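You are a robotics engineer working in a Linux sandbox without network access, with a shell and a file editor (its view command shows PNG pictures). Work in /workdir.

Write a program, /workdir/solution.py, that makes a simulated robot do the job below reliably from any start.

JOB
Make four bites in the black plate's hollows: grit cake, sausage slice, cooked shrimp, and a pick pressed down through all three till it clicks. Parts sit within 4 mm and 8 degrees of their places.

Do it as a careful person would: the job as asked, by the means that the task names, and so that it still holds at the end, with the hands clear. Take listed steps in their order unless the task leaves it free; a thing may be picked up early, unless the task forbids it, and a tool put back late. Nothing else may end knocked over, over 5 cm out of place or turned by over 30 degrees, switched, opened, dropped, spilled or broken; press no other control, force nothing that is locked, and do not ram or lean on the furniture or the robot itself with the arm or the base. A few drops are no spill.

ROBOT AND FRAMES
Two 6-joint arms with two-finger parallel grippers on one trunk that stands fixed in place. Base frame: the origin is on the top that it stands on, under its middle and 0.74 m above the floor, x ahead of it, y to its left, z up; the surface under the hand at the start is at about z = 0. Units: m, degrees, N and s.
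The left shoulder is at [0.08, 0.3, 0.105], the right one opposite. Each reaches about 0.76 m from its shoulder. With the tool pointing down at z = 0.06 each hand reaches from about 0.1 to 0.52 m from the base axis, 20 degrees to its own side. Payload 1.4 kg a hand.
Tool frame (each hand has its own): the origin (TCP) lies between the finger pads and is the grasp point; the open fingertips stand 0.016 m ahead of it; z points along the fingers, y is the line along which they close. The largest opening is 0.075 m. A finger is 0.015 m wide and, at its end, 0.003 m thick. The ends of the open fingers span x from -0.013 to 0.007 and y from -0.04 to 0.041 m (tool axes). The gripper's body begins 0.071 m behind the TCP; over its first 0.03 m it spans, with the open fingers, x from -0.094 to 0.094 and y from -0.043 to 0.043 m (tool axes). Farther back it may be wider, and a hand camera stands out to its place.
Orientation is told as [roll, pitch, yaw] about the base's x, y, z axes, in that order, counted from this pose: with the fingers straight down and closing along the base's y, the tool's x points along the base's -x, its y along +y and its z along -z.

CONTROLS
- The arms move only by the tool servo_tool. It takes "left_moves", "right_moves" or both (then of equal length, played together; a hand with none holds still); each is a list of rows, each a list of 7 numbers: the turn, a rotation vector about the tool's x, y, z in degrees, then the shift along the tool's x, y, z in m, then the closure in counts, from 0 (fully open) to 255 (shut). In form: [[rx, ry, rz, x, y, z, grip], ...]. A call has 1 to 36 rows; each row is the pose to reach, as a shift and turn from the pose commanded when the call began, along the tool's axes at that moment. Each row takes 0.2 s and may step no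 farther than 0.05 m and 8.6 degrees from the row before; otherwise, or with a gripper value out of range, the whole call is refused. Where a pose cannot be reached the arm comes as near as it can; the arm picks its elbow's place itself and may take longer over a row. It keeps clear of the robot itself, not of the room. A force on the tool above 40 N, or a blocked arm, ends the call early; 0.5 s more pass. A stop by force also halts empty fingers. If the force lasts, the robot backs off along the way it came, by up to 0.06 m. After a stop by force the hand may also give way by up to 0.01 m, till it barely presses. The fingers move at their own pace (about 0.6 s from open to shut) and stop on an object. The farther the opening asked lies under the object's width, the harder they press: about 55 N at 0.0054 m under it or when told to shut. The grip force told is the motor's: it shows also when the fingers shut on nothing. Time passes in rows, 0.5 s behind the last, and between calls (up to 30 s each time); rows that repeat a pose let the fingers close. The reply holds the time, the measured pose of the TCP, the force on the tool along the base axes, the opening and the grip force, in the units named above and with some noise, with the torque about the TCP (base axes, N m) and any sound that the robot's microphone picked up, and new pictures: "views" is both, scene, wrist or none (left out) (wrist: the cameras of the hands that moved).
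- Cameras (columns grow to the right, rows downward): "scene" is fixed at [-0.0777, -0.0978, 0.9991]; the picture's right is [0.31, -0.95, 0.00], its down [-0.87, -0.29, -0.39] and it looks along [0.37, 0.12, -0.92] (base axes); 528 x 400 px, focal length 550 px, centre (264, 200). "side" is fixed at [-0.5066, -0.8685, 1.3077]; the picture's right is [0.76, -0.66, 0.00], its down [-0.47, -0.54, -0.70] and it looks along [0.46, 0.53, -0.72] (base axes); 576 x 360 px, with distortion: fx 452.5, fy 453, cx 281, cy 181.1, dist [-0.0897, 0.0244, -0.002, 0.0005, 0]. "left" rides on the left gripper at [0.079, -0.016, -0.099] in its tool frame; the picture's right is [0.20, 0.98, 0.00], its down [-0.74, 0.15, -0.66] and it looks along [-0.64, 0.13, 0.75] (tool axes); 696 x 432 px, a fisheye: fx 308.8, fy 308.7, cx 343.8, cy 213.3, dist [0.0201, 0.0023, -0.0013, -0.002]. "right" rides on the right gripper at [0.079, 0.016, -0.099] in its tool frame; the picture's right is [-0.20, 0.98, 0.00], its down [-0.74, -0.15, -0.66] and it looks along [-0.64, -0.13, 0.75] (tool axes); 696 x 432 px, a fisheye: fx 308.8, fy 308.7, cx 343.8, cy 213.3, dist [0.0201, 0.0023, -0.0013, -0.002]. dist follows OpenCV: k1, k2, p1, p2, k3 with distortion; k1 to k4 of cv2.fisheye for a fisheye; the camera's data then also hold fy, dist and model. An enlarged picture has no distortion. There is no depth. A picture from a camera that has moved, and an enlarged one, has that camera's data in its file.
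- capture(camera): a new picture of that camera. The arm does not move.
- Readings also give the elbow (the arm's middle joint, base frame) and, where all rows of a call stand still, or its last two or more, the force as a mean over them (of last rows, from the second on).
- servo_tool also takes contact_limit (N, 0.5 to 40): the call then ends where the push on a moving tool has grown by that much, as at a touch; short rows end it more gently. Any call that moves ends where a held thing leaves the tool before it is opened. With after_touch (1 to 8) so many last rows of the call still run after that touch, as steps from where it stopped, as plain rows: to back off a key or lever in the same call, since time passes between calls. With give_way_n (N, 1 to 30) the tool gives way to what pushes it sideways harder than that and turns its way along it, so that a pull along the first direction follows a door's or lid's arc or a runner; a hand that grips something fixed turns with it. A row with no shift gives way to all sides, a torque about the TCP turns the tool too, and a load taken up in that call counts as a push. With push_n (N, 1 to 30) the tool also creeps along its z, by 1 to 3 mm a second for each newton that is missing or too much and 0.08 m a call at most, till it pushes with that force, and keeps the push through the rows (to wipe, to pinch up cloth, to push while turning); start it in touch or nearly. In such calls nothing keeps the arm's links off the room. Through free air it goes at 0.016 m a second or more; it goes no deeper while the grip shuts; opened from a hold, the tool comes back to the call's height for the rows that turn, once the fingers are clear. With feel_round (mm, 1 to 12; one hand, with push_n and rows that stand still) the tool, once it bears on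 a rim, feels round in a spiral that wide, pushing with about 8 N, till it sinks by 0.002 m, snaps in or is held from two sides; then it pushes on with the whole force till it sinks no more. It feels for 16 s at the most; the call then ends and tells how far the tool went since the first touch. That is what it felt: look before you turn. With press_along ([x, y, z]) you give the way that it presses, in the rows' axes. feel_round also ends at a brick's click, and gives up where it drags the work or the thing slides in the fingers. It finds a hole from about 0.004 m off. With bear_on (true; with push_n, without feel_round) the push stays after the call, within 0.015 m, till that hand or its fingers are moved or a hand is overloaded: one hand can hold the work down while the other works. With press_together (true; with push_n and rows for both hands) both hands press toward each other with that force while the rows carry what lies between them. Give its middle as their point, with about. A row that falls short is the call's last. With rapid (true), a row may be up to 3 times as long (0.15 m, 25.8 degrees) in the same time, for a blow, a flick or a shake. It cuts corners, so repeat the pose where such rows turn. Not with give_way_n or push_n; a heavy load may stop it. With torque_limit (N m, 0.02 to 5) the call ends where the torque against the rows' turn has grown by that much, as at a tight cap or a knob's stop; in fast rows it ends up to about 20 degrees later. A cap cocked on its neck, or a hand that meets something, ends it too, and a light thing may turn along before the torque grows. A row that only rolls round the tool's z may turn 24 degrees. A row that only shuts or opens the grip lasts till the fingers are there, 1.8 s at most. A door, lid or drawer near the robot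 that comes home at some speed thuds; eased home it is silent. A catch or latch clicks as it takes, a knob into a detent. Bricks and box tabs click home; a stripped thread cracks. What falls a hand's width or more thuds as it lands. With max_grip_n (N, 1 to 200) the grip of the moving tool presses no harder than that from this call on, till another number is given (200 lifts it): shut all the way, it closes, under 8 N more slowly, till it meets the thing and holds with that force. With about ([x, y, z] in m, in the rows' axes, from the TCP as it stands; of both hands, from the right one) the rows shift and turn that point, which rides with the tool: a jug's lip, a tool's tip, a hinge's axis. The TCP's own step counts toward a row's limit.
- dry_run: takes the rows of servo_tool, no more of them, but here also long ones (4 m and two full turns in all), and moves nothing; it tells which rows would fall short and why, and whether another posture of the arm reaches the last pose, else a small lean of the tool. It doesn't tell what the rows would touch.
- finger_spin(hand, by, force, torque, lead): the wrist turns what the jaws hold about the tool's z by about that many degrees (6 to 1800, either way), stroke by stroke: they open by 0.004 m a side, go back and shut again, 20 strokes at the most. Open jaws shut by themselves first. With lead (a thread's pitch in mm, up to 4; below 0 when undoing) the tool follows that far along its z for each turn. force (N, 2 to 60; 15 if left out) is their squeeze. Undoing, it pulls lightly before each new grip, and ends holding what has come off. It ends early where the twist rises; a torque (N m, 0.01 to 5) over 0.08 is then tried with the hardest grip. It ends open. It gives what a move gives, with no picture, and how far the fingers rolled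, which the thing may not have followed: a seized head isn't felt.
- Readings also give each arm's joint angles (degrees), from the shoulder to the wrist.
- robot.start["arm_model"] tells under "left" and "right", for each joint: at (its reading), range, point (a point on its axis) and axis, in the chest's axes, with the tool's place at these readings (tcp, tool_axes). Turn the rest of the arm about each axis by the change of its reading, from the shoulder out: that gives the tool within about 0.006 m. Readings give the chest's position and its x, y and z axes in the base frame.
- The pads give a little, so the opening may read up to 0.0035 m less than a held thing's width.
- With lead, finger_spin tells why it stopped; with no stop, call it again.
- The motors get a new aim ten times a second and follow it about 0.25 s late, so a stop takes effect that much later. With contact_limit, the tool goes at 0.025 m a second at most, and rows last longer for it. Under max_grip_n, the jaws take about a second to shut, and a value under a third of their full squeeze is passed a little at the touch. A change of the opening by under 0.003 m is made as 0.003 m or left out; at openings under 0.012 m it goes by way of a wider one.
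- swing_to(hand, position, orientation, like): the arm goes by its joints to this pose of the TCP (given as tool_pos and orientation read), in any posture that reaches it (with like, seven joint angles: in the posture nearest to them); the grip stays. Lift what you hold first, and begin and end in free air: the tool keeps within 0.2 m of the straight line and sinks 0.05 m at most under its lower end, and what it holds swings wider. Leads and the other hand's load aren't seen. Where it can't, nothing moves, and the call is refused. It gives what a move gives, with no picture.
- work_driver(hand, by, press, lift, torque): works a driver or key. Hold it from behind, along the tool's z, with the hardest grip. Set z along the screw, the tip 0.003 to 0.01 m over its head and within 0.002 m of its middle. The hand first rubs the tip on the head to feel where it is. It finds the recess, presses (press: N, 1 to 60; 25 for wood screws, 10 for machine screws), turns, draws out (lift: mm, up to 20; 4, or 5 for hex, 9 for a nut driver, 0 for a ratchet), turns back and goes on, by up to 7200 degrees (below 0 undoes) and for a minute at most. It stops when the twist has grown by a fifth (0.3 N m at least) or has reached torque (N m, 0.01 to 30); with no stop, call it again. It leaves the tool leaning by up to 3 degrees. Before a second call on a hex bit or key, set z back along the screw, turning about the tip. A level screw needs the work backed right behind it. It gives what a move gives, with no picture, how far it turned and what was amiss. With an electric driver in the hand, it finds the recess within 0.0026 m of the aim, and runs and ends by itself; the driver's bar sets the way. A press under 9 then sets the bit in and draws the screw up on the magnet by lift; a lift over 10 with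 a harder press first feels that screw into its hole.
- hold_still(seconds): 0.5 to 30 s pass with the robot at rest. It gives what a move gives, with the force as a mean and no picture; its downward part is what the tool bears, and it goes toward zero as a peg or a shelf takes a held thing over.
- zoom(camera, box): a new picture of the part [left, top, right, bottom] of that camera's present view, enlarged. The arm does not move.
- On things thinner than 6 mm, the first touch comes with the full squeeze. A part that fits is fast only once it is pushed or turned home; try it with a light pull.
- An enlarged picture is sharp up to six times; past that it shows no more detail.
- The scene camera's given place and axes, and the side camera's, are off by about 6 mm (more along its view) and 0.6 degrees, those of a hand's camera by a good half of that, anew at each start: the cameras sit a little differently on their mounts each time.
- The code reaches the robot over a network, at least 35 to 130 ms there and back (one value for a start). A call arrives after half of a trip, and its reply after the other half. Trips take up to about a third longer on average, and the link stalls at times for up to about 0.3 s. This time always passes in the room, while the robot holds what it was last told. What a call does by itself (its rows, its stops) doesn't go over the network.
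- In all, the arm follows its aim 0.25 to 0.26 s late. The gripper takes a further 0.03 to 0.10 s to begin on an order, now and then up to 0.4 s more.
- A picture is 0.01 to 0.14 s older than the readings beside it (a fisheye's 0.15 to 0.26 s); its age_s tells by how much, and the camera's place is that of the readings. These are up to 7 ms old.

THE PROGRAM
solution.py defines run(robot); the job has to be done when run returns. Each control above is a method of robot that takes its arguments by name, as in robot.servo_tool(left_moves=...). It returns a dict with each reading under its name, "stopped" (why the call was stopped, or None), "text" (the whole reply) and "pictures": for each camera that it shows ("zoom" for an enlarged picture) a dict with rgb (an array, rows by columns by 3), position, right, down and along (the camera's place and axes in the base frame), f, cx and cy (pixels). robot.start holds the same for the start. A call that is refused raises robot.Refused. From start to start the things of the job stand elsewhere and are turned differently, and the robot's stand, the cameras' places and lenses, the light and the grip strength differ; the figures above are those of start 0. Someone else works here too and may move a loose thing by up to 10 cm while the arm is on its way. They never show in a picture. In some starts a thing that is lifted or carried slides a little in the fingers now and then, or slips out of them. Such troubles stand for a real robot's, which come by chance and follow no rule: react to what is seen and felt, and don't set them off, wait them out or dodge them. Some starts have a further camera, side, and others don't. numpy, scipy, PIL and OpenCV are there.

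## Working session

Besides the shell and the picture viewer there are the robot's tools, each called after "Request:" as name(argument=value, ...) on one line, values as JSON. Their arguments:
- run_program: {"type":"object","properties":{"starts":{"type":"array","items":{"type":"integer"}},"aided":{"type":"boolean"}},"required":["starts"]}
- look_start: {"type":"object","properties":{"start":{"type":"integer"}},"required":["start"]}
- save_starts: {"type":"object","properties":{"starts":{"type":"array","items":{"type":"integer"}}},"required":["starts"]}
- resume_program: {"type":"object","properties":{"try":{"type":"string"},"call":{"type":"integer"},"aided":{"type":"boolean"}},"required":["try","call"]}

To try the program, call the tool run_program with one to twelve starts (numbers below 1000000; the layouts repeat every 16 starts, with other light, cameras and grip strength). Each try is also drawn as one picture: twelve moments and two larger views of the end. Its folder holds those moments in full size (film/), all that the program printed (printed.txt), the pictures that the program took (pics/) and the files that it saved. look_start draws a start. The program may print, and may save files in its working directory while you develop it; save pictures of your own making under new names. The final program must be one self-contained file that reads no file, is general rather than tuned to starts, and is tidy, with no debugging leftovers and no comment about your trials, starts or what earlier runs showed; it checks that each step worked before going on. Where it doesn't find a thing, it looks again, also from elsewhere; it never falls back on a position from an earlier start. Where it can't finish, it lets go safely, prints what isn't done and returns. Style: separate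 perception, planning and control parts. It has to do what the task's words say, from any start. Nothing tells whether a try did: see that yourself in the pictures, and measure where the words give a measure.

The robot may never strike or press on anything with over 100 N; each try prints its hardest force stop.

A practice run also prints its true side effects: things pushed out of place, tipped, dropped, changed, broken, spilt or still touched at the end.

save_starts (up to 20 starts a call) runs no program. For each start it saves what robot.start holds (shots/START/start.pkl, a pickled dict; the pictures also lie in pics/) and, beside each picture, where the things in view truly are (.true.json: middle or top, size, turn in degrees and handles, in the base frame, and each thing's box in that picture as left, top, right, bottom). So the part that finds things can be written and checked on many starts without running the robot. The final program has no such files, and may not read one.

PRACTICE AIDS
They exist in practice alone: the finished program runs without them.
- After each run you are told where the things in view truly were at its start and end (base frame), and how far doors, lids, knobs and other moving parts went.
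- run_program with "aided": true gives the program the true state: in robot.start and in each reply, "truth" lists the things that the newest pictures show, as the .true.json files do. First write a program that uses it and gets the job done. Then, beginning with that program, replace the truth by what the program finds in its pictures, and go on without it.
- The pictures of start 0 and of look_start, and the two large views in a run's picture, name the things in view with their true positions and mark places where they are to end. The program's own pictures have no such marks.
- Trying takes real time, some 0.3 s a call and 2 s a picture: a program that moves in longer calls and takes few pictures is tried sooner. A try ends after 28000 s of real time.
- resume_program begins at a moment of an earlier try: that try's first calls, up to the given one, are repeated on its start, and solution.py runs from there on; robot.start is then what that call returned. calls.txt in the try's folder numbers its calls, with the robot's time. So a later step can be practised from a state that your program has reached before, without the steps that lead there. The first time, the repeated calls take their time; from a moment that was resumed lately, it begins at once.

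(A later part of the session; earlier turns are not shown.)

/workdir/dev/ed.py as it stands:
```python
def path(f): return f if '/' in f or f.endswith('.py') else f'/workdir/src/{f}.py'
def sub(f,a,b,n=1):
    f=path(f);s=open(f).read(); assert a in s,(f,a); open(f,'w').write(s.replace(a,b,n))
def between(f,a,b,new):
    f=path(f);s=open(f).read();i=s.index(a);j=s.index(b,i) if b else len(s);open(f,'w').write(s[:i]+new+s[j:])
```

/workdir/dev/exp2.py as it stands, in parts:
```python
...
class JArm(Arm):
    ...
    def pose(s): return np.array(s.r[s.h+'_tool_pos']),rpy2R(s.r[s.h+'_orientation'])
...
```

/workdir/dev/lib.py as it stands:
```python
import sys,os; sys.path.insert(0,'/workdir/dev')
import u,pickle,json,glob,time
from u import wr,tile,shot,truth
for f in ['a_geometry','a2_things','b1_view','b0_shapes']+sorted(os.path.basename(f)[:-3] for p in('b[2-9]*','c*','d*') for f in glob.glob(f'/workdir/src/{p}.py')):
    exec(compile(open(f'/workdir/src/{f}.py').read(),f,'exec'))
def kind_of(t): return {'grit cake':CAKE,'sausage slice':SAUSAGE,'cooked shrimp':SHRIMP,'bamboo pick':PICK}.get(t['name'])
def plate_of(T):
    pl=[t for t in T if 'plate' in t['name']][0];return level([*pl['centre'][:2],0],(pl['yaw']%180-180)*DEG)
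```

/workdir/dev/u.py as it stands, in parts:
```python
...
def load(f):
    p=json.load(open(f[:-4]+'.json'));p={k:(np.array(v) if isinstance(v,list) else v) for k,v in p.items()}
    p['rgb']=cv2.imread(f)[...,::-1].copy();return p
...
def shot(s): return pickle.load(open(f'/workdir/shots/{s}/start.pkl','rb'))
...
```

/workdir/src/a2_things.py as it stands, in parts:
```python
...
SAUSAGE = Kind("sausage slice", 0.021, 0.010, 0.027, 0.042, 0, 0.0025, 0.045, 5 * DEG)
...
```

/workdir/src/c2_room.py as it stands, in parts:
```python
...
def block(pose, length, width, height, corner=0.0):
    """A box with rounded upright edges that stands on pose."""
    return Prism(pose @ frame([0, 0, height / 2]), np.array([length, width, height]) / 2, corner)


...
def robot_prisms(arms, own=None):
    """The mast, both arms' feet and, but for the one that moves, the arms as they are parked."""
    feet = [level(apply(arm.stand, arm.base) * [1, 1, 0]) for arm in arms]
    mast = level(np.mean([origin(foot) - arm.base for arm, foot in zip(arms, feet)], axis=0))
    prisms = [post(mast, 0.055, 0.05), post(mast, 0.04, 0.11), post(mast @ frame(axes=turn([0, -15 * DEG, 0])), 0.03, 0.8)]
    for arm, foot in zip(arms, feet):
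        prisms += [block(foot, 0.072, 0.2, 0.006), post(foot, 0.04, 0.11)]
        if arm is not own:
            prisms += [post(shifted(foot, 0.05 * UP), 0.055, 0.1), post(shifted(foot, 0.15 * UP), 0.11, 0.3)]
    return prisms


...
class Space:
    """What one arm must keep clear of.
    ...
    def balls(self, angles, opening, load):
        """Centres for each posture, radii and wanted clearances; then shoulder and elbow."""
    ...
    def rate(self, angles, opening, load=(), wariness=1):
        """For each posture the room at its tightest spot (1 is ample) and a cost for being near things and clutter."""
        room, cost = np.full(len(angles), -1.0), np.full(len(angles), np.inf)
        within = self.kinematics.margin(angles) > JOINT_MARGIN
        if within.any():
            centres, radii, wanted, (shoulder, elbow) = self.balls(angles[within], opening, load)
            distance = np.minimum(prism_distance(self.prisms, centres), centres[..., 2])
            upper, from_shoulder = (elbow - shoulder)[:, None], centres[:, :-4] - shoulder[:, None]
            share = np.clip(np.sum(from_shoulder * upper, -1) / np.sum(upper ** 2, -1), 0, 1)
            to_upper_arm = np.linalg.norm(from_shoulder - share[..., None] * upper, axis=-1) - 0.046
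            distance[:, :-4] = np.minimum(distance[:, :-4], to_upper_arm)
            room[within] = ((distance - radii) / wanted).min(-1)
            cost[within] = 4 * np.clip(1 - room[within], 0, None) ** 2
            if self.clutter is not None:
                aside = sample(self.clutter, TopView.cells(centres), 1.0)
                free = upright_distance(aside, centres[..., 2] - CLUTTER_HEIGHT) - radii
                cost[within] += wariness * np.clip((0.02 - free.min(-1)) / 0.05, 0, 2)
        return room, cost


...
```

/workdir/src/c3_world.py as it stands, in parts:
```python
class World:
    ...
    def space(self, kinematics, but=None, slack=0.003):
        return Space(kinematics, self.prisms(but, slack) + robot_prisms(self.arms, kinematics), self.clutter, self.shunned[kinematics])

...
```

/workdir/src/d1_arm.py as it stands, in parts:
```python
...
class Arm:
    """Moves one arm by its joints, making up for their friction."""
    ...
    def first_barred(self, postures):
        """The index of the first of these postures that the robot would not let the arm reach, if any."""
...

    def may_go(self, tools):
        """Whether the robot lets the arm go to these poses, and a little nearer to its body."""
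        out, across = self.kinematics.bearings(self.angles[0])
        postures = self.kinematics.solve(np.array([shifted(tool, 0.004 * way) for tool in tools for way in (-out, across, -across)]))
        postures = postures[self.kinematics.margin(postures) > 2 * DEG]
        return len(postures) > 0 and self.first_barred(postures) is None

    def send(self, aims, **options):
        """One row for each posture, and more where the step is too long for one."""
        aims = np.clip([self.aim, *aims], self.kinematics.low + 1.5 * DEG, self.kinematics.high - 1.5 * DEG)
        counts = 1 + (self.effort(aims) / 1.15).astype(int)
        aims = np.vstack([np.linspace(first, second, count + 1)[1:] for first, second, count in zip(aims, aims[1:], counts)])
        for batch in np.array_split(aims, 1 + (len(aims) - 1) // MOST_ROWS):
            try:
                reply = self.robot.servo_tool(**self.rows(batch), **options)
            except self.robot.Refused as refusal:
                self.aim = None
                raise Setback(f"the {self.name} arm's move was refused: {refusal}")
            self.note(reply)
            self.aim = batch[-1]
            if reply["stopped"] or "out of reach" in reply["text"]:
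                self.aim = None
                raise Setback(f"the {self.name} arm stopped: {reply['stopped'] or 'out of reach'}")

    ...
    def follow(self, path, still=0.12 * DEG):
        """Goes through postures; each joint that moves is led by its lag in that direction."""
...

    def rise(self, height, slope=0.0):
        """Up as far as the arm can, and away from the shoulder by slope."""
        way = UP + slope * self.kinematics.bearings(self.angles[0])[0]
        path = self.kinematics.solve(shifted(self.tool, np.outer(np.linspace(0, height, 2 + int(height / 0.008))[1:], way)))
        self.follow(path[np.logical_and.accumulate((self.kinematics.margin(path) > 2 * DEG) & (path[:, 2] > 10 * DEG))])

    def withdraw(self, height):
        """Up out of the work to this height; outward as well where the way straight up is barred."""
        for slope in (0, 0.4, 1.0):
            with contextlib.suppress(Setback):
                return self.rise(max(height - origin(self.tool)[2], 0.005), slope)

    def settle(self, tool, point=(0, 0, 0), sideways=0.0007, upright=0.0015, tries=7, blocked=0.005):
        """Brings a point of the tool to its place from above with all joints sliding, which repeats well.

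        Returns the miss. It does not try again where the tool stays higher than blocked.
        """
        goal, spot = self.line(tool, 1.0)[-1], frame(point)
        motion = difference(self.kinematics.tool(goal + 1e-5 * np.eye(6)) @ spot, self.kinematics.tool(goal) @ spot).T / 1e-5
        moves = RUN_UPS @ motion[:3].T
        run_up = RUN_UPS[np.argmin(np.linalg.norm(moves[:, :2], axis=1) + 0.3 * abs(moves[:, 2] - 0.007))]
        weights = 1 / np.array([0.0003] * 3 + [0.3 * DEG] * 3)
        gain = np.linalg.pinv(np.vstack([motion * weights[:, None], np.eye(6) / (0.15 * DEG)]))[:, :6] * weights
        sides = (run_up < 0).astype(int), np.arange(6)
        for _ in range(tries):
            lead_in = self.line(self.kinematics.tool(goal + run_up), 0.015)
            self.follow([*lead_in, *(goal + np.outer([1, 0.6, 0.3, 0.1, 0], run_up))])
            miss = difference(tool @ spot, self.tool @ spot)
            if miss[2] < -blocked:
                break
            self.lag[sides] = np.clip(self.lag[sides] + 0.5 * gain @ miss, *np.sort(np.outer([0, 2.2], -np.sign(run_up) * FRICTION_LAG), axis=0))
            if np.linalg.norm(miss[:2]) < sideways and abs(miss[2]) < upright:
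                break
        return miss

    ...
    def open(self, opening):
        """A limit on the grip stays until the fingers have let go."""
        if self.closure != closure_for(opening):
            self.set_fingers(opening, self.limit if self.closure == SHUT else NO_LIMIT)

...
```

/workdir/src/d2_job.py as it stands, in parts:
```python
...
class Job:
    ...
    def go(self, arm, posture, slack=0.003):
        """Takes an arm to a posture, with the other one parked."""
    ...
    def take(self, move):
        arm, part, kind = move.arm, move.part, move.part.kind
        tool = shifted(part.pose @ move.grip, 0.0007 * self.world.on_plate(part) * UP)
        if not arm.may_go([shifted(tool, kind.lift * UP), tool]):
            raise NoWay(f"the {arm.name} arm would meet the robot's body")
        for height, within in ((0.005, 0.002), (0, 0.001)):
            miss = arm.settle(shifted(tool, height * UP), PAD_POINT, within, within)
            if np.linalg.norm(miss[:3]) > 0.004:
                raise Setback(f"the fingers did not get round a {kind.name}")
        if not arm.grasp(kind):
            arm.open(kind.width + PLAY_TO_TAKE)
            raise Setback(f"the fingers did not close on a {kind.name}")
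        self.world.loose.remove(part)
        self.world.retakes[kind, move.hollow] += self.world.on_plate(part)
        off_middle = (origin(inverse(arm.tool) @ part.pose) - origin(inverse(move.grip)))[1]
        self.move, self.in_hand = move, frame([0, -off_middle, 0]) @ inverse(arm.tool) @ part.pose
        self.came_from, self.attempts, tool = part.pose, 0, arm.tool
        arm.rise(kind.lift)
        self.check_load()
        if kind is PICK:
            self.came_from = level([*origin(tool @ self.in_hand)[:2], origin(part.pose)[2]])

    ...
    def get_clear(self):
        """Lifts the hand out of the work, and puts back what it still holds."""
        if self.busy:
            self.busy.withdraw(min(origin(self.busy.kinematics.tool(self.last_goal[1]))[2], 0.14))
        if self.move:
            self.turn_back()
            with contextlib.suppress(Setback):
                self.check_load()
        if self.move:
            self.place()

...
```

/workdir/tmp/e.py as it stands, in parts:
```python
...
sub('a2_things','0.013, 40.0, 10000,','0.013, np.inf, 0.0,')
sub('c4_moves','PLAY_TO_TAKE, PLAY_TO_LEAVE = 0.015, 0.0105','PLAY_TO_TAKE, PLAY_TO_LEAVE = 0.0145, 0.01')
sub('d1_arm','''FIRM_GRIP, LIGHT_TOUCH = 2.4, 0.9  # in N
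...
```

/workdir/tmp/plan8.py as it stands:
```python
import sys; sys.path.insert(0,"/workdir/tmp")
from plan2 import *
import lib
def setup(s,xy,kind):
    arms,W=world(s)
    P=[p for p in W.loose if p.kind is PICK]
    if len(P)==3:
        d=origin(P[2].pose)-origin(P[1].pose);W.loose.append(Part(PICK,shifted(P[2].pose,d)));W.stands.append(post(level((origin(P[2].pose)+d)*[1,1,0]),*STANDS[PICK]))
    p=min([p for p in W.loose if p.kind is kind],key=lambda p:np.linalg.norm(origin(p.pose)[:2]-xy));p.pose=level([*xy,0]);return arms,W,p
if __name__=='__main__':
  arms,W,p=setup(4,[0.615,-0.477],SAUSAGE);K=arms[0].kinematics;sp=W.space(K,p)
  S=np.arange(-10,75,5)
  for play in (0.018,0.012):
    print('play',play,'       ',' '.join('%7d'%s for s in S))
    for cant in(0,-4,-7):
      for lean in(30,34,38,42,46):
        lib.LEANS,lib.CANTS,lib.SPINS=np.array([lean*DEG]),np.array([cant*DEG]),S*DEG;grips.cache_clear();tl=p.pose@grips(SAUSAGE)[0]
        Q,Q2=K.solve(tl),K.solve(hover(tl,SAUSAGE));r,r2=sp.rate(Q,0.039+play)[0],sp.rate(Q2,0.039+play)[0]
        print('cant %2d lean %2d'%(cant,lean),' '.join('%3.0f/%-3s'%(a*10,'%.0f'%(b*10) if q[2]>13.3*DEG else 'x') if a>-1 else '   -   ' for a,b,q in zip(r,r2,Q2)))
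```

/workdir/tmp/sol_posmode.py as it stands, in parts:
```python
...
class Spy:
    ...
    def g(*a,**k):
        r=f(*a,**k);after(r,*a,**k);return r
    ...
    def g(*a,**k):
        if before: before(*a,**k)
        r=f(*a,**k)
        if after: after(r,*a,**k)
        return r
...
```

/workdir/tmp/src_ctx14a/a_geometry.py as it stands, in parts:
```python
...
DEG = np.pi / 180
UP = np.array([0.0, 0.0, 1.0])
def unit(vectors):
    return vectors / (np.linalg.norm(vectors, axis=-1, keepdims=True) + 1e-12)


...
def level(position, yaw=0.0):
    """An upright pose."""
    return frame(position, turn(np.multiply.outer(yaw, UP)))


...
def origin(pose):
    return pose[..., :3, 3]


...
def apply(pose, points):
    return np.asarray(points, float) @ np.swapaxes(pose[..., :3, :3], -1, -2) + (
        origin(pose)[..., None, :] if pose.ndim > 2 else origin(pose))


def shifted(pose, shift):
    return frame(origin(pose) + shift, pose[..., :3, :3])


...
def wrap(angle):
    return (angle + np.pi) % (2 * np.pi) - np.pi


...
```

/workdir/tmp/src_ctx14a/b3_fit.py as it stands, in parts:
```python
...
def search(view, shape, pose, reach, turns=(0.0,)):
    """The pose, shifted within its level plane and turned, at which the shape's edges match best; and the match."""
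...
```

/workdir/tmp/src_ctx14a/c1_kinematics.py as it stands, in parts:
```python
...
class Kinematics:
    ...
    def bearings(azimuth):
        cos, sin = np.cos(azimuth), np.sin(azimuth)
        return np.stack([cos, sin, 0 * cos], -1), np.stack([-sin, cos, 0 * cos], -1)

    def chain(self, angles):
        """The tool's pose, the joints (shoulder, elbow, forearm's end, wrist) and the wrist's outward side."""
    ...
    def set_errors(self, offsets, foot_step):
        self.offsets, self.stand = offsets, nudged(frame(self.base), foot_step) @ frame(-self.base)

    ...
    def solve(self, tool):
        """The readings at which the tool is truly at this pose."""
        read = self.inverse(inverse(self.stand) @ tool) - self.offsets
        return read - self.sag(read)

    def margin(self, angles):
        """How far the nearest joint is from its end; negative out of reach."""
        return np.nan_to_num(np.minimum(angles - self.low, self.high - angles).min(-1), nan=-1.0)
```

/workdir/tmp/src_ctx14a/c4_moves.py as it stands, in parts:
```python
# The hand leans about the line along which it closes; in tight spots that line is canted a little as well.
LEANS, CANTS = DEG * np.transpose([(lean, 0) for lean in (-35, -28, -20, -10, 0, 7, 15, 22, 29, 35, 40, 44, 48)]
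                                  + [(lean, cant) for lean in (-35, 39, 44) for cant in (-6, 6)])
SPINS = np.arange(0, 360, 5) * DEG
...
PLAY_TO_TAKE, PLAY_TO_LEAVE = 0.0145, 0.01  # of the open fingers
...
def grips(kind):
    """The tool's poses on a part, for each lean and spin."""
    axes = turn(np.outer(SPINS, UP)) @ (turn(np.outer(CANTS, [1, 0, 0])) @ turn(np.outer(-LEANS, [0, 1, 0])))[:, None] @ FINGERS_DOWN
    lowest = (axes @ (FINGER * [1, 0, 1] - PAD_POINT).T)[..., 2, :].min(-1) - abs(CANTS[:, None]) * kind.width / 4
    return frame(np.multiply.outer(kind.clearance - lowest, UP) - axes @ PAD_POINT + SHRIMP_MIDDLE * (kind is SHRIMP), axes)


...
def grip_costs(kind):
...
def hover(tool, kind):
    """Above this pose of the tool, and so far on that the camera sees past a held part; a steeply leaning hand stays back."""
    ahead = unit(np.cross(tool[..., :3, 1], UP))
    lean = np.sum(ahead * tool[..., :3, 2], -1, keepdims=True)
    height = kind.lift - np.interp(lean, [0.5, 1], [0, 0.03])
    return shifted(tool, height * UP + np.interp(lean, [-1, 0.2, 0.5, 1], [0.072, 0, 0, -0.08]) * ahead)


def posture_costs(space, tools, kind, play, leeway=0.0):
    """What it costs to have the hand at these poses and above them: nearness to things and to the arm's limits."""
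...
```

```bash
cd /workdir && cat > tmp/keep3.py <<'E'
import sys; sys.path.insert(0,"/workdir/dev")
from lib import *
D=pickle.load(open('runs/062_start11/keep.pkl','rb'))
class R: start=shot(11)
K=Arm(R,'right').kinematics
B=[];A=[];M=[]
for cant,lean,spin,rs,Q,t in D:
    m=re.search(r'fall short: row (\d+).*?short by ([\d.]+)',t)
    if m and int(m[1])>3 and 'body' in t:
        i=int(m[1])-3;s=(float(m[2]))/0.003;B.append(Q[i]+s*(Q[i-1]-Q[i]));A.append(Q[i-1]-Q[i]);M.append((cant,lean,wrap(spin*DEG)/DEG,rs[i]))
B=np.array(B);A=np.array(A);M=np.array(M)
def geo(B):
    tool,joints,outw=K.chain(B);out,across=K.bearings(B[:,0]);sh,el=joints[0],joints[1];al=unit(el-sh);return tool,sh,al,across,np.cross(across,al),out
G=[geo(B),geo(B+A)]
def segdist(P,a,b):
    d=b-a;s=np.clip(((P-a[:,None])*d[:,None]).sum(-1)/(d*d).sum(-1)[:,None],0,1);return np.linalg.norm(P-a[:,None]-s[...,None]*d[:,None],axis=-1)
def model(p,NH,kinds,g):
    tool,sh,al,across,nr,out=g
    H=p[:4*NH].reshape(NH,4);O=p[4*NH:].reshape(-1,7)
    P=apply(tool,H[:,:3]);ds=[]
    for o,k in zip(O,kinds):
        ax={'U':(al,across,nr),'T':(0*al+UP,across,out),'F':(0*al+UP,0*al+[0,1,0],0*al+[1,0,0])}[k]
        a=sh+o[0]*ax[0]+o[1]*ax[1]+o[2]*ax[2];b=sh+o[3]*ax[0]+o[4]*ax[1]+o[5]*ax[2]
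        ds.append(segdist(P,a,b)-H[:,3]-o[6])
    return np.concatenate(ds,1)
def res(p,NH,kinds,T):
    d0,d1=[-T*np.log(np.exp(-model(p,NH,kinds,g)/T).sum(1)+1e-200) for g in G]
    return d0/np.maximum((d1-d0)/0.003,0.05)
def fit(a):
    seed,NH,kinds=a;g=np.random.default_rng(seed)
    H=np.column_stack([g.uniform(-.09,.09,NH),g.uniform(-.06,.06,NH),g.uniform(-.15,0,NH),np.full(NH,.02)])
    O=np.array([[0,0,0,.26,0,0,.04] if k=='U' else np.r_[-.1,g.uniform(-.02,.02,2),0,g.uniform(-.02,.02,2),.04] for k in kinds])
    p0=np.r_[H.ravel(),O.ravel()];p=p0
    p=least_squares(lambda p:np.r_[-.01*np.log(np.exp(-model(p,NH,kinds,G[0])/.01).sum(1)),0.5*(p-p0)],p,max_nfev=15).x
    for T in(.005,.001):
        p=least_squares(lambda p:np.r_[res(p,NH,kinds,T),0.05*(p-p0)],p,max_nfev=40,loss='soft_l1',f_scale=0.003).x
    return np.sqrt(np.mean(res(p,NH,kinds,1e-3)**2)),p
if __name__=='__main__':
  from multiprocessing import Pool
  for NH,kinds in((3,'U'),(3,'T'),(3,'F'),(4,'UT'),(4,'UF')):
    with Pool(2) as P: R=sorted(P.map(fit,[(s,NH,kinds) for s in range(8)]),key=lambda r:r[0])
    print(NH,kinds,[float(round(r[0]*1e3,1)) for r in R]);p=R[0][1];print(p[:4*NH].reshape(-1,4).round(3));print(p[4*NH:].reshape(-1,7).round(3));print(np.bincount(model(p,NH,kinds,G[0]).argmin(1)),flush=True)
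E
OMP_NUM_THREADS=1 timeout 570 python tmp/keep3.py
```

```text
3 U [5.0, 5.0, 5.0, 5.0, 5.0, 5.0, 5.0, 8.2]
[[-0.009 -0.003 -0.017  0.08 ]
 [-0.035 -0.003 -0.072  0.069]
 [ 0.104  0.057 -0.115 -0.016]]
[[ 0.04   0.054 -0.07   0.227  0.024 -0.173  0.127]]
[431 189 194]
3 T [5.0, 5.1, 5.1, 10.5, 11.3, 12.3, 13.0, 13.7]
[[-0.033 -0.006 -0.066  0.064]
 [-0.006  0.002 -0.037  0.054]
 [ 0.096  0.053 -0.09  -0.009]]
[[ 0.051  0.034 -0.041 -0.074  0.054 -0.031  0.09 ]]
[324 317 173]
3 F [6.7, 7.6, 8.0, 8.0, 9.2, 9.2, 14.9, 16.9]
[[-0.023  0.001 -0.059  0.047]
 [-0.007 -0.001 -0.01   0.034]
 [ 0.072 -0.03  -0.045 -0.007]]
[[-0.074  0.011 -0.027 -0.051 -0.067 -0.021  0.054]]
[498 200 116]
4 UT [4.0, 4.1, 4.1, 4.2, 4.3, 4.5, 4.6, 4.6]
[[ 0.024 -0.013 -0.052  0.036]
 [ 0.117  0.048 -0.088 -0.   ]
 [ 0.001 -0.006 -0.023  0.054]
 [-0.033 -0.006 -0.053  0.079]]
[[ 0.015  0.03  -0.082  0.223 -0.029 -0.169  0.104]
 [-0.054  0.045 -0.023 -0.002  0.036 -0.042  0.067]]
[ 14 165   0  65  55  27 158 330]
4 UF [3.5, 3.6, 3.7, 3.9, 4.0, 4.3, 6.3, 7.3]
[[ 0.085  0.03  -0.112 -0.002]
 [-0.019 -0.    -0.054  0.048]
 [-0.056 -0.03  -0.052  0.017]
 [-0.072  0.011 -0.066  0.029]]
[[ 0.006  0.013 -0.006  0.255  0.014 -0.039  0.071]
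 [-0.114  0.012  0.007 -0.061 -0.075  0.013  0.02 ]]
[191 141   3  36   0 394  46   3]
```

```bash
cd /workdir && cat > tmp/keep4.py <<'E'
import sys; sys.path.insert(0,"/workdir/tmp")
from keep3 import *
K.set_errors(np.zeros(6),np.zeros(6));K.true=lambda q:q
sp=Space(K,[])
C=[sp.balls(q,0.0565,())[0][:,:-6]-K.base for q in(B,B+A)];RAD=sp.balls(B[:1],0.0565,())[1][:-6]
def parts(p,k):
    tool,sh,al,across,nr,out=G[k];P=C[k].copy();sh=sh-K.base;r=RAD.copy()
    P[:,-1]=apply(tool,p[None,0:3])[:,0]-K.base;r[-1]=p[3]
    ua=segdist(P,sh+p[4]*al+p[5]*nr+p[6]*across,sh+0.26*al+p[7]*nr+p[6]*across)-p[8]-r
    box=np.linalg.norm(np.maximum(abs(P-[p[9],p[10],0])-p[11:14],0),axis=-1)-p[14]-r
    return np.concatenate([ua,box],1)
def rs(p,T):
    d0,d1=[-T*np.log(np.exp(-parts(p,k)/T).sum(1)+1e-200) for k in(0,1)]
    return d0/np.maximum((d1-d0)/0.003,0.1)
if __name__=='__main__':
  for seed in range(6):
    g=np.random.default_rng(seed)
    p0=np.array([.088,.016,-.108,.02, 0,0,0,0,.035, 0,0,.03,g.uniform(0,.1),g.uniform(0,.07),.02]);p=p0
    for T in(.003,.0005): p=least_squares(lambda p:np.r_[rs(p,T),0.05*(p-p0)],p,max_nfev=40,loss='soft_l1',f_scale=0.003).x
    r=rs(p,3e-4);print(np.sqrt(np.mean(r**2)).round(4),p.round(3),dict(Counter(parts(p,0).argmin(1).tolist())))
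  for lean in range(-50,51,10):
    sel=np.where((M[:,0]==0)&(M[:,1]==lean))[0];sel=sel[np.argsort(M[sel,2])]
    print(lean,' '.join('%d:%d=%.0f'%(round(M[i,2]),parts(p,0)[i].argmin(),r[i]*1e3) for i in sel[::2]))
E
OMP_NUM_THREADS=1 timeout 570 python tmp/keep4.py
```

```text
0.0063 [ 0.084  0.025 -0.11   0.018  0.014 -0.008  0.008 -0.046  0.053 -0.012 -0.011  0.039  0.075  0.052  0.007] {31: 195, 41: 39, 43: 18, 54: 72, 51: 84, 49: 28, 47: 38, 45: 13, 32: 5, 9: 104, 42: 7, 55: 20, 10: 28, 11: 25, 52: 22, 56: 8, 24: 6, 53: 20, 30: 19, 23: 12, 22: 36, 63: 8, 28: 2, 48: 1, 57: 1, 38: 3}
0.0061 [ 0.085  0.028 -0.112  0.014  0.018 -0.01   0.011 -0.053  0.058 -0.002 -0.015  0.02   0.067  0.051  0.015] {31: 194, 41: 40, 43: 18, 54: 91, 51: 69, 49: 15, 47: 39, 45: 15, 55: 31, 9: 107, 42: 6, 10: 29, 11: 27, 56: 12, 52: 12, 24: 6, 30: 25, 53: 17, 22: 37, 23: 11, 63: 5, 28: 3, 48: 1, 57: 1, 32: 3}
0.006 [ 0.085  0.028 -0.112  0.014  0.018 -0.01   0.011 -0.053  0.058 -0.002 -0.054  0.02   0.028  0.051  0.015] {31: 197, 41: 38, 42: 13, 54: 91, 51: 69, 49: 15, 47: 39, 45: 15, 55: 32, 9: 109, 10: 32, 43: 7, 11: 25, 56: 12, 52: 12, 24: 6, 30: 25, 53: 15, 22: 37, 23: 12, 63: 5, 28: 3, 48: 1, 57: 1, 32: 3}
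0.0062 [ 0.084  0.028 -0.11   0.018  0.013 -0.007  0.011 -0.048  0.052  0.003 -0.032  0.025  0.055  0.053  0.006] {31: 192, 41: 40, 43: 19, 54: 71, 51: 86, 49: 31, 47: 37, 45: 12, 32: 5, 9: 105, 42: 7, 55: 20, 10: 28, 11: 25, 52: 23, 56: 8, 24: 5, 53: 22, 30: 22, 23: 10, 22: 32, 63: 5, 28: 2, 48: 1, 57: 1, 50: 2, 38: 3}
0.0063 [ 0.084  0.025 -0.11   0.017  0.014 -0.008  0.008 -0.047  0.054 -0.012  0.004  0.039  0.09   0.052  0.007] {31: 195, 41: 39, 43: 18, 54: 72, 51: 84, 49: 28, 47: 38, 45: 13, 32: 5, 9: 104, 42: 7, 55: 20, 10: 28, 11: 25, 52: 22, 56: 8, 24: 6, 53: 20, 30: 19, 23: 12, 22: 36, 63: 8, 28: 2, 48: 1, 57: 1, 38: 3}
0.0063 [ 0.084  0.025 -0.11   0.018  0.014 -0.008  0.008 -0.047  0.054 -0.012 -0.003  0.039  0.083  0.052  0.007] {31: 195, 41: 39, 43: 18, 54: 72, 51: 84, 49: 28, 47: 38, 45: 13, 32: 5, 9: 104, 42: 7, 55: 20, 10: 28, 11: 25, 52: 22, 56: 8, 24: 6, 53: 20, 30: 19, 23: 12, 22: 36, 63: 8, 28: 2, 48: 1, 57: 1, 38: 3}
-50 -110:54=-10 -90:54=1 -70:49=7 -50:49=3 -30:47=-5 -10:45=-12 70:31=-1 90:31=-1 110:31=-2 130:41=-18
-40 -110:54=-6 -90:54=-5 -70:51=6 -50:49=2 -30:47=-2 -10:45=-8 30:31=-4 50:31=-0 70:31=2 90:31=-3 110:41=-2 130:41=-15
-30 -110:55=-10 -90:54=-7 -70:51=2 -50:49=5 -30:47=1 -10:47=-4 10:31=1 30:31=-2 50:31=2 70:31=0 90:9=6 110:9=-6 130:42=-12
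-20 -110:55=-7 -90:54=-0 -70:51=-1 -50:51=4 -30:47=4 -10:31=-2 10:31=4 30:31=3 50:31=3 70:31=2 90:9=0 110:9=-5 130:42=-1
-10 -110:56=5 -90:52=-1 -70:51=-1 -50:51=3 -30:51=6 -10:31=-2 10:31=3 30:31=2 50:31=-3 70:9=5 90:9=-5 110:10=-2 130:11=-2
0 -130:24=-5 -110:53=4 -90:52=5 -70:52=0 -50:51=2 -30:51=5 -10:31=-2 10:31=0 30:31=-1 50:31=2 70:9=2 90:9=-4 110:10=-4 130:11=-2
10 -120:24=-7 -100:53=4 -80:52=6 -60:51=5 -40:51=4 -20:31=-1 40:31=0 60:9=2 80:9=-5 100:10=0 120:11=-11
20 -100:23=-1 -80:22=0 -60:22=5 -40:51=6 -20:31=7 50:9=-1 70:9=-5 90:10=5
30 -80:22=-1 -60:22=2 -40:54=22 -20:30=-6 60:9=-4 80:41=21
40 -70:23=-1 -50:54=3 -30:54=3 60:41=11
50 -50:54=-10 -30:54=-6 50:63=-16
```

```bash
cd /workdir && cat > tmp/keep5.py <<'E'
import sys; sys.path.insert(0,"/workdir/tmp")
from keep4 import *
def parts2(p,k,off):
    tool,sh,al,across,nr,out=G[k];P=C[k].copy();sh=sh-K.base;r=RAD.copy()
    P[:,-1]=apply(tool,np.array([[0.088,p[0],-0.108]]))[:,0]-K.base;r[-1]=p[1]
    ua=segdist(P,sh+off*p[5]*across,sh+0.264*al+off*(p[6]*nr+p[5]*across))-p[2]-r
    box=np.linalg.norm(np.maximum(abs(P)-[0.036,p[7],p[3]],0),axis=-1)-p[4]-r
    return np.concatenate([ua,box],1)
def rs2(p,T,off):
    d0,d1=[-T*np.log(np.exp(-parts2(p,k,off)/T).sum(1)+1e-200) for k in(0,1)]
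    return d0/np.maximum((d1-d0)/0.003,0.1)
for off in(0,1):
    p0=np.array([.016,.02,.035,.06,.0,0,0,.1]);p=p0
    for T in(.003,.0005): p=least_squares(lambda p:np.r_[rs2(p,T,off),0.05*(p-p0)],p,max_nfev=40,loss='soft_l1',f_scale=0.003).x
    r=rs2(p,3e-4,off);d=parts2(p,0,off).min(1);print(off,np.sqrt(np.mean(r**2)).round(4),'clearance rms',d.std().round(4),p.round(3))
    for lean in range(-50,51,10):
        sel=np.where((M[:,0]==0)&(M[:,1]==lean))[0];sel=sel[np.argsort(M[sel,2])]
        print(lean,' '.join('%d:%d=%.0f'%(round(M[i,2]),parts2(p,0,off)[i].argmin(),d[i]*1e3) for i in sel[::2]))
E
OMP_NUM_THREADS=1 timeout 570 python tmp/keep5.py
```

```text
0 0.0109 clearance rms 0.0045 [ 0.022  0.018  0.04   0.058 -0.003  0.    -0.     0.093]
-50 -110:54=-8 -90:54=4 -70:49=5 -50:49=2 -30:47=-1 -10:47=-1 70:31=-6 90:31=-1 110:41=-0 130:41=-11
-40 -110:54=-8 -90:54=-2 -70:51=7 -50:49=1 -30:47=-1 -10:47=-1 30:31=-10 50:31=-6 70:31=-0 90:31=0 110:9=-4 130:41=-10
-30 -110:55=-4 -90:54=-2 -70:51=2 -50:49=3 -30:47=1 -10:47=-1 10:31=-4 30:31=-7 50:31=-1 70:31=2 90:9=0 110:9=-9 130:42=-7
-20 -110:55=-5 -90:55=2 -70:51=-3 -50:51=4 -30:49=2 -10:31=-0 10:31=0 30:31=-1 50:31=3 70:9=5 90:9=-4 110:9=-8 130:42=-2
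-10 -110:55=2 -90:52=-2 -70:51=-1 -50:51=1 -30:51=4 -10:31=2 10:31=2 30:31=1 50:31=1 70:9=2 90:9=-9 110:10=-5 130:11=-4
0 -130:24=-8 -110:53=1 -90:52=3 -70:52=-2 -50:51=-0 -30:51=3 -10:31=4 10:31=2 30:31=1 50:31=7 70:9=-1 90:9=-8 110:10=-7 130:11=-4
10 -120:24=-9 -100:53=2 -80:22=1 -60:52=1 -40:51=2 -20:31=9 40:31=3 60:9=1 80:9=-8 100:10=-1 120:11=-9
20 -100:23=-4 -80:22=-3 -60:22=-0 -40:51=4 -20:30=8 50:9=1 70:9=-6 90:10=7
30 -80:22=-5 -60:22=-3 -40:54=7 -20:30=-2 60:9=-3 80:41=8
40 -70:22=-5 -50:22=-0 -30:54=2 60:41=5
50 -50:54=-5 -30:54=-4 50:63=-4
1 0.0114 clearance rms 0.0042 [ 0.032  0.02   0.042  0.058 -0.003  0.011 -0.048  0.095]
-50 -110:54=-9 -90:54=3 -70:49=5 -50:49=1 -30:47=-1 -10:47=-1 70:31=-2 90:31=0 110:41=1 130:41=-10
-40 -110:54=-8 -90:54=-3 -70:51=6 -50:49=0 -30:47=-0 -10:47=-1 30:31=-5 50:31=-2 70:31=1 90:31=0 110:41=-1 130:41=-8
-30 -110:55=-5 -90:54=-2 -70:51=1 -50:49=4 -30:49=2 -10:47=-1 10:31=1 30:31=-3 50:31=0 70:31=2 90:9=1 110:9=-4 130:42=-6
-20 -110:55=-5 -90:55=2 -70:51=-3 -50:51=3 -30:49=2 -10:31=2 10:31=3 30:31=0 50:31=2 70:9=3 90:9=-2 110:9=-3 130:42=-1
-10 -110:56=3 -90:52=-2 -70:51=0 -50:51=0 -30:51=4 -10:31=2 10:31=1 30:31=-1 50:31=-0 70:9=0 90:9=-6 110:10=-5 130:11=-5
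0 -130:24=-7 -110:53=1 -90:52=4 -70:52=-2 -50:51=1 -30:51=2 -10:31=1 10:31=-2 30:31=-3 50:31=6 70:9=-2 90:9=-6 110:10=-7 130:11=-6
10 -120:24=-5 -100:53=3 -80:22=0 -60:52=1 -40:51=3 -20:31=4 40:31=-0 60:9=-2 80:9=-8 100:10=-4 120:11=-14
20 -100:23=-2 -80:22=-3 -60:22=3 -40:51=5 -20:30=2 50:9=-5 70:9=-9 90:10=2
30 -80:22=-4 -60:22=2 -40:51=8 -20:30=-9 60:9=-9 80:10=9
40 -70:22=-2 -50:54=3 -30:54=3 60:63=3
50 -50:54=-4 -30:54=-3 50:63=-10
```

```bash
cd /workdir && python - <<'E'
import sys; sys.path.insert(0,"/workdir/dev")
from ed import *
sub('c2_room','block(foot, 0.072, 0.2, 0.006)','block(foot, 0.07, 0.19, 0.056)')
sub('c2_room','"""The mast, both arms\' feet and,','"""The mast, both arms\' feet as the robot itself sees them and,')
sub('c2_room','axis=-1) - 0.046','axis=-1) - 0.04')
sub('c4_moves','for lean in (-35, -28,','for lean in (-41, -35, -28,')
between('d1_arm','    def rise(self','    def settle(self','''    def way_up(self, heights, slope):
        """Postures at these heights over the tool and away from the shoulder by slope, as far as the arm can go."""
        way = UP + slope * self.kinematics.bearings(self.angles[0])[0]
        path = self.kinematics.solve(shifted(self.tool, np.outer(heights, way)))
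        path = path[np.logical_and.accumulate((self.kinematics.margin(path) > 2 * DEG) & (path[:, 2] > 10 * DEG))]
        return path[:self.first_barred(path)] if len(path) else path

    def rise(self, height):
        """Straight up; outward as well where that leads higher."""
        heights, paths = np.linspace(0, height, 2 + int(height / 0.008))[1:], []
        for slope in (0, 0.5, 1.0):
            paths.append(self.way_up(heights, slope))
            if len(paths[-1]) == len(heights):
                break
        self.follow(max(paths, key=len))

''')
between('d1_arm','    def may_go','    def send','''    def may_go(self, tool):
        """Whether the robot lets the arm go to this pose, and a little nearer to its body."""
        out, across = self.kinematics.bearings(self.angles[0])
        postures = self.kinematics.solve(shifted(tool, 0.004 * np.array([across, -across, -out])))
        postures = postures[self.kinematics.margin(postures) > 2 * DEG]
        return len(postures) > 0 and self.first_barred(postures) is None

''')
sub('d2_job','arm.may_go([shifted(tool, kind.lift * UP), tool])','arm.may_go(tool)')
sub('d2_job','''            self.busy.withdraw(min(origin(self.busy.kinematics.tool(self.last_goal[1]))[2], 0.14))''','''            height = min(origin(self.busy.kinematics.tool(self.last_goal[1]))[2], 0.14)
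            self.busy.rise(max(height - origin(self.busy.tool)[2], 0.005))''')
E
cat > tmp/near9.py <<'E'
import sys; sys.path.insert(0,"/workdir/tmp")
from plan8 import *
for d in(-0.008,-0.004,0,0.005):
  xy=np.array([0.132,-0.38])+d*np.array([0.67,-0.74])
  arms,W,p=setup(11,xy,SAUSAGE) if d==-0.008 else (arms,W,p);p.pose=level([*xy,0])
  K=arms[0].kinematics;sp=W.space(K,p)
  t=posture_costs(sp,p.pose@grips(SAUSAGE),SAUSAGE,PLAY_TO_TAKE)+grip_costs(SAUSAGE);print('d',d,'finite',np.isfinite(t).sum())
  for k in np.argsort(t.ravel())[:6]:
    i,j=np.unravel_index(k,t.shape);tl=p.pose@grips(SAUSAGE)[i,j];Q=K.solve(np.array([tl,hover(tl,SAUSAGE)]))
    print('  %.1f'%t[i,j],'lean %.0f cant %.0f spin %.0f'%(LEANS[i]/DEG,CANTS[i]/DEG,wrap(SPINS[j]+48*DEG)/DEG),(Q/DEG).round().astype(int).tolist(),sp.rate(Q,0.0565)[0].round(2))
E
python tmp/near9.py; cat tmp/plan7.py
```

```text
[([0.544, -0.097], np.float64(0.94)), ([0.538, -0.098], np.float64(0.96)), ([0.544, -0.099], np.float64(0.91))]
d -0.008 finite 0
  inf lean -41 cant 0 spin 48 [[-19, 19, 118, 84, -13, 14], [-15, 21, 101, 98, -10, 12]] [-1.35 -0.89]
  inf lean -41 cant 0 spin 53 [[-16, 18, 119, 83, -14, 16], [-12, 20, 103, 98, -11, 13]] [-1.29 -0.71]
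  inf lean -41 cant 0 spin 58 [[-13, 17, 120, 82, -15, 17], [-8, 19, 104, 97, -12, 14]] [-1.29 -0.87]
  inf lean -41 cant 0 spin 63 [[-9, 16, 122, 81, -16, 19], [-5, 18, 106, 96, -13, 15]] [-1.29 -0.32]
  inf lean -41 cant 0 spin 68 [[-6, 15, 123, 81, -17, 20], [-1, 17, 107, 96, -14, 16]] [-1.26  0.1 ]
  inf lean -41 cant 0 spin 73 [[-3, 14, 124, 80, -18, 22], [2, 16, 109, 95, -15, 17]] [-0.84  0.46]
d -0.004 finite 0
  inf lean -41 cant 0 spin 48 [[-19, 20, 117, 84, -13, 15], [-16, 22, 100, 99, -11, 12]] [-1.51 -0.86]
  inf lean -41 cant 0 spin 53 [[-16, 19, 118, 83, -14, 16], [-12, 21, 102, 98, -12, 13]] [-1.29 -0.81]
  inf lean -41 cant 0 spin 58 [[-13, 18, 119, 82, -15, 18], [-9, 20, 103, 97, -13, 14]] [-1.29 -0.82]
  inf lean -41 cant 0 spin 63 [[-10, 17, 121, 82, -16, 19], [-5, 19, 105, 97, -13, 16]] [-1.29 -0.39]
  inf lean -41 cant 0 spin 68 [[-7, 16, 122, 81, -18, 21], [-2, 17, 107, 96, -14, 17]] [-1.29 -0.06]
  inf lean -41 cant 0 spin 73 [[-4, 14, 124, 80, -19, 23], [2, 16, 108, 95, -15, 18]] [-0.93  0.39]
d 0 finite 3
  3.0 lean -28 cant 0 spin -22 [[-59, 9, 119, 80, 4, -10], [-61, 11, 104, 93, 4, -9]] [0.35 1.27]
  3.1 lean 0 cant 0 spin 53 [[-33, -26, 135, 72, -1, 38], [-30, -27, 125, 82, -1, 35]] [0.22 0.62]
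  4.2 lean -35 cant 0 spin -27 [[-63, 16, 115, 83, 6, -11], [-65, 19, 99, 97, 5, -9]] [0.28 1.59]
  inf lean 44 cant 6 spin 8 [[-102, -75, 150, 85, 40, 52], [-157, -51, 141, 117, 36, 123]] [-1.66 -1.  ]
  inf lean 44 cant 6 spin 13 [[-105, -68, 149, 85, 42, 63], [-148, -49, 140, 113, 37, 119]] [-1.48 -1.  ]
  inf lean 44 cant 6 spin 18 [[-106, -62, 148, 85, 43, 71], [-141, -46, 140, 110, 38, 117]] [-1.21 -1.  ]
d 0.005 finite 11
  2.1 lean -20 cant 0 spin -22 [[-58, 1, 122, 77, 3, -12], [-59, 3, 108, 88, 3, -10]] [0.4  1.21]
  2.2 lean -28 cant 0 spin -27 [[-61, 9, 118, 80, 6, -12], [-63, 12, 103, 93, 5, -11]] [0.52 1.56]
  2.5 lean 7 cant 0 spin 48 [[-40, -32, 137, 70, 4, 40], [-39, -33, 127, 81, 4, 38]] [0.33 0.59]
  2.6 lean -20 cant 0 spin -27 [[-60, 1, 122, 77, 4, -14], [-62, 2, 109, 88, 4, -13]] [0.31 1.34]
  2.8 lean -28 cant 0 spin -22 [[-59, 10, 117, 81, 4, -10], [-60, 12, 102, 93, 4, -9]] [0.39 1.29]
  3.1 lean -20 cant 0 spin -17 [[-55, 2, 121, 77, 3, -9], [-57, 3, 108, 89, 2, -8]] [0.22 1.1 ]
import sys; sys.path.insert(0,"/workdir/tmp")
from plan2 import *
for s in map(int,sys.argv[1:]):
    arms,W=world(s)
    P=[p for p in W.loose if p.kind is PICK]
    if len(P)==3:
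        d=origin(P[2].pose)-origin(P[1].pose);W.loose.append(Part(PICK,shifted(P[2].pose,d)));W.stands.append(post(level((origin(P[2].pose)+d)*[1,1,0]),*STANDS[PICK]))
    for p in W.loose:
        t0=time.time()
        c=[(posture_costs(W.space(a.kinematics,p),p.pose@grips(p.kind),p.kind,PLAY_TO_TAKE)+grip_costs(p.kind)) for a in arms];i=np.argmin([x.min() for x in c]);K=arms[i].kinematics
        if c[i].min()>1.2:
            print(s,p.kind.name[:4],origin(p.pose)[:2],arms[i].name,'n',np.isfinite(c[i]).sum(),'t %.2f'%(time.time()-t0))
            for j in np.argsort(c[i].ravel())[:int(min(np.isfinite(c[i]).sum(),30 if s==11 else 4))]:
                a,b=np.unravel_index(j,c[i].shape);tl=p.pose@grips(p.kind)[a,b];Q=K.solve(np.array([tl,hover(tl,p.kind)]))
                print('    %.1f'%c[i][a,b],round(LEANS[a]/DEG),round(CANTS[a]/DEG),round(SPINS[b]/DEG),(Q/DEG).round().tolist(),W.space(K,p).rate(Q,p.kind.width+PLAY_TO_TAKE)[0].round(2))
```

```bash
cd /workdir && ls && wc -l src/*.py && cat dev/build.sh && ls tmp | head -100
```

```text
dev
pics
runs
shots
solution.py
src
start0
tmp
   47 src/a2_things.py
  111 src/a_geometry.py
  112 src/b0_shapes.py
  133 src/b1_view.py
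   74 src/b2_find.py
   68 src/b3_fit.py
   57 src/b4_calibrate.py
   46 src/b5_measure.py
   97 src/c1_kinematics.py
  148 src/c2_room.py
  136 src/c3_world.py
  135 src/c4_moves.py
  257 src/d1_arm.py
  421 src/d2_job.py
 1842 total
#!/bin/bash
# usage: build.sh [tail files]
cd /workdir; cat src/a_geometry.py src/a2_things.py src/b1_view.py src/b0_shapes.py src/b[2-9]*.py src/c*.py src/d*.py "$@" > ${OUT:-solution.py}
a.png
b.png
cal1.py
cal2.py
cal2_017_start0.pkl
cal2_017_start1.pkl
cal2_017_start7.pkl
cal2_018_start12.pkl
cal2_018_start15.pkl
cal2_018_start2.pkl
cal2_018_start4.pkl
cal3.py
cal4.py
cal5.py
cal_017_start0.pkl
cal_017_start0.png
cal_017_start1.pkl
cal_017_start1.png
cal_017_start7.pkl
cal_017_start7.png
cal_018_start12.pkl
cal_018_start12.png
cal_018_start15.pkl
cal_018_start15.png
cal_018_start2.pkl
cal_018_start2.png
cal_018_start4.pkl
cal_018_start4.png
calibs.pkl
card.py
card0.pkl
card1.pkl
card10.pkl
card11.pkl
card12.pkl
card13.pkl
card14.pkl
card15.pkl
card2.pkl
card3.pkl
card4.pkl
card5.pkl
card6.pkl
card7.pkl
card8.pkl
card9.pkl
contact.py
d2_job_old.py
dr.py
dry.py
dry2.py
e.py
e1.py
edit1.py
edit2.py
edit3.py
exp_keep.py
exp_near.py
fall1.py
fing.pkl
fing.py
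fing2.py
fing3.py
fing4.py
fit1.pkl
fit1.py
fit2.py
grid.py
grips.py
grips2.py
grips3.py
gripx.py
held1.py
jac.py
keep1.py
keep2.py
keep3.py
keep4.py
keep5.py
m0.png
m1.png
m2.png
m3.png
mont.py
mounts.py
near.py
near2.py
near3.py
near4.py
near5.py
near6.py
near7.py
near8.py
near9.py
o1.txt
o2.txt
ov.py
pk1.py
pk2.py
pk3.py
```

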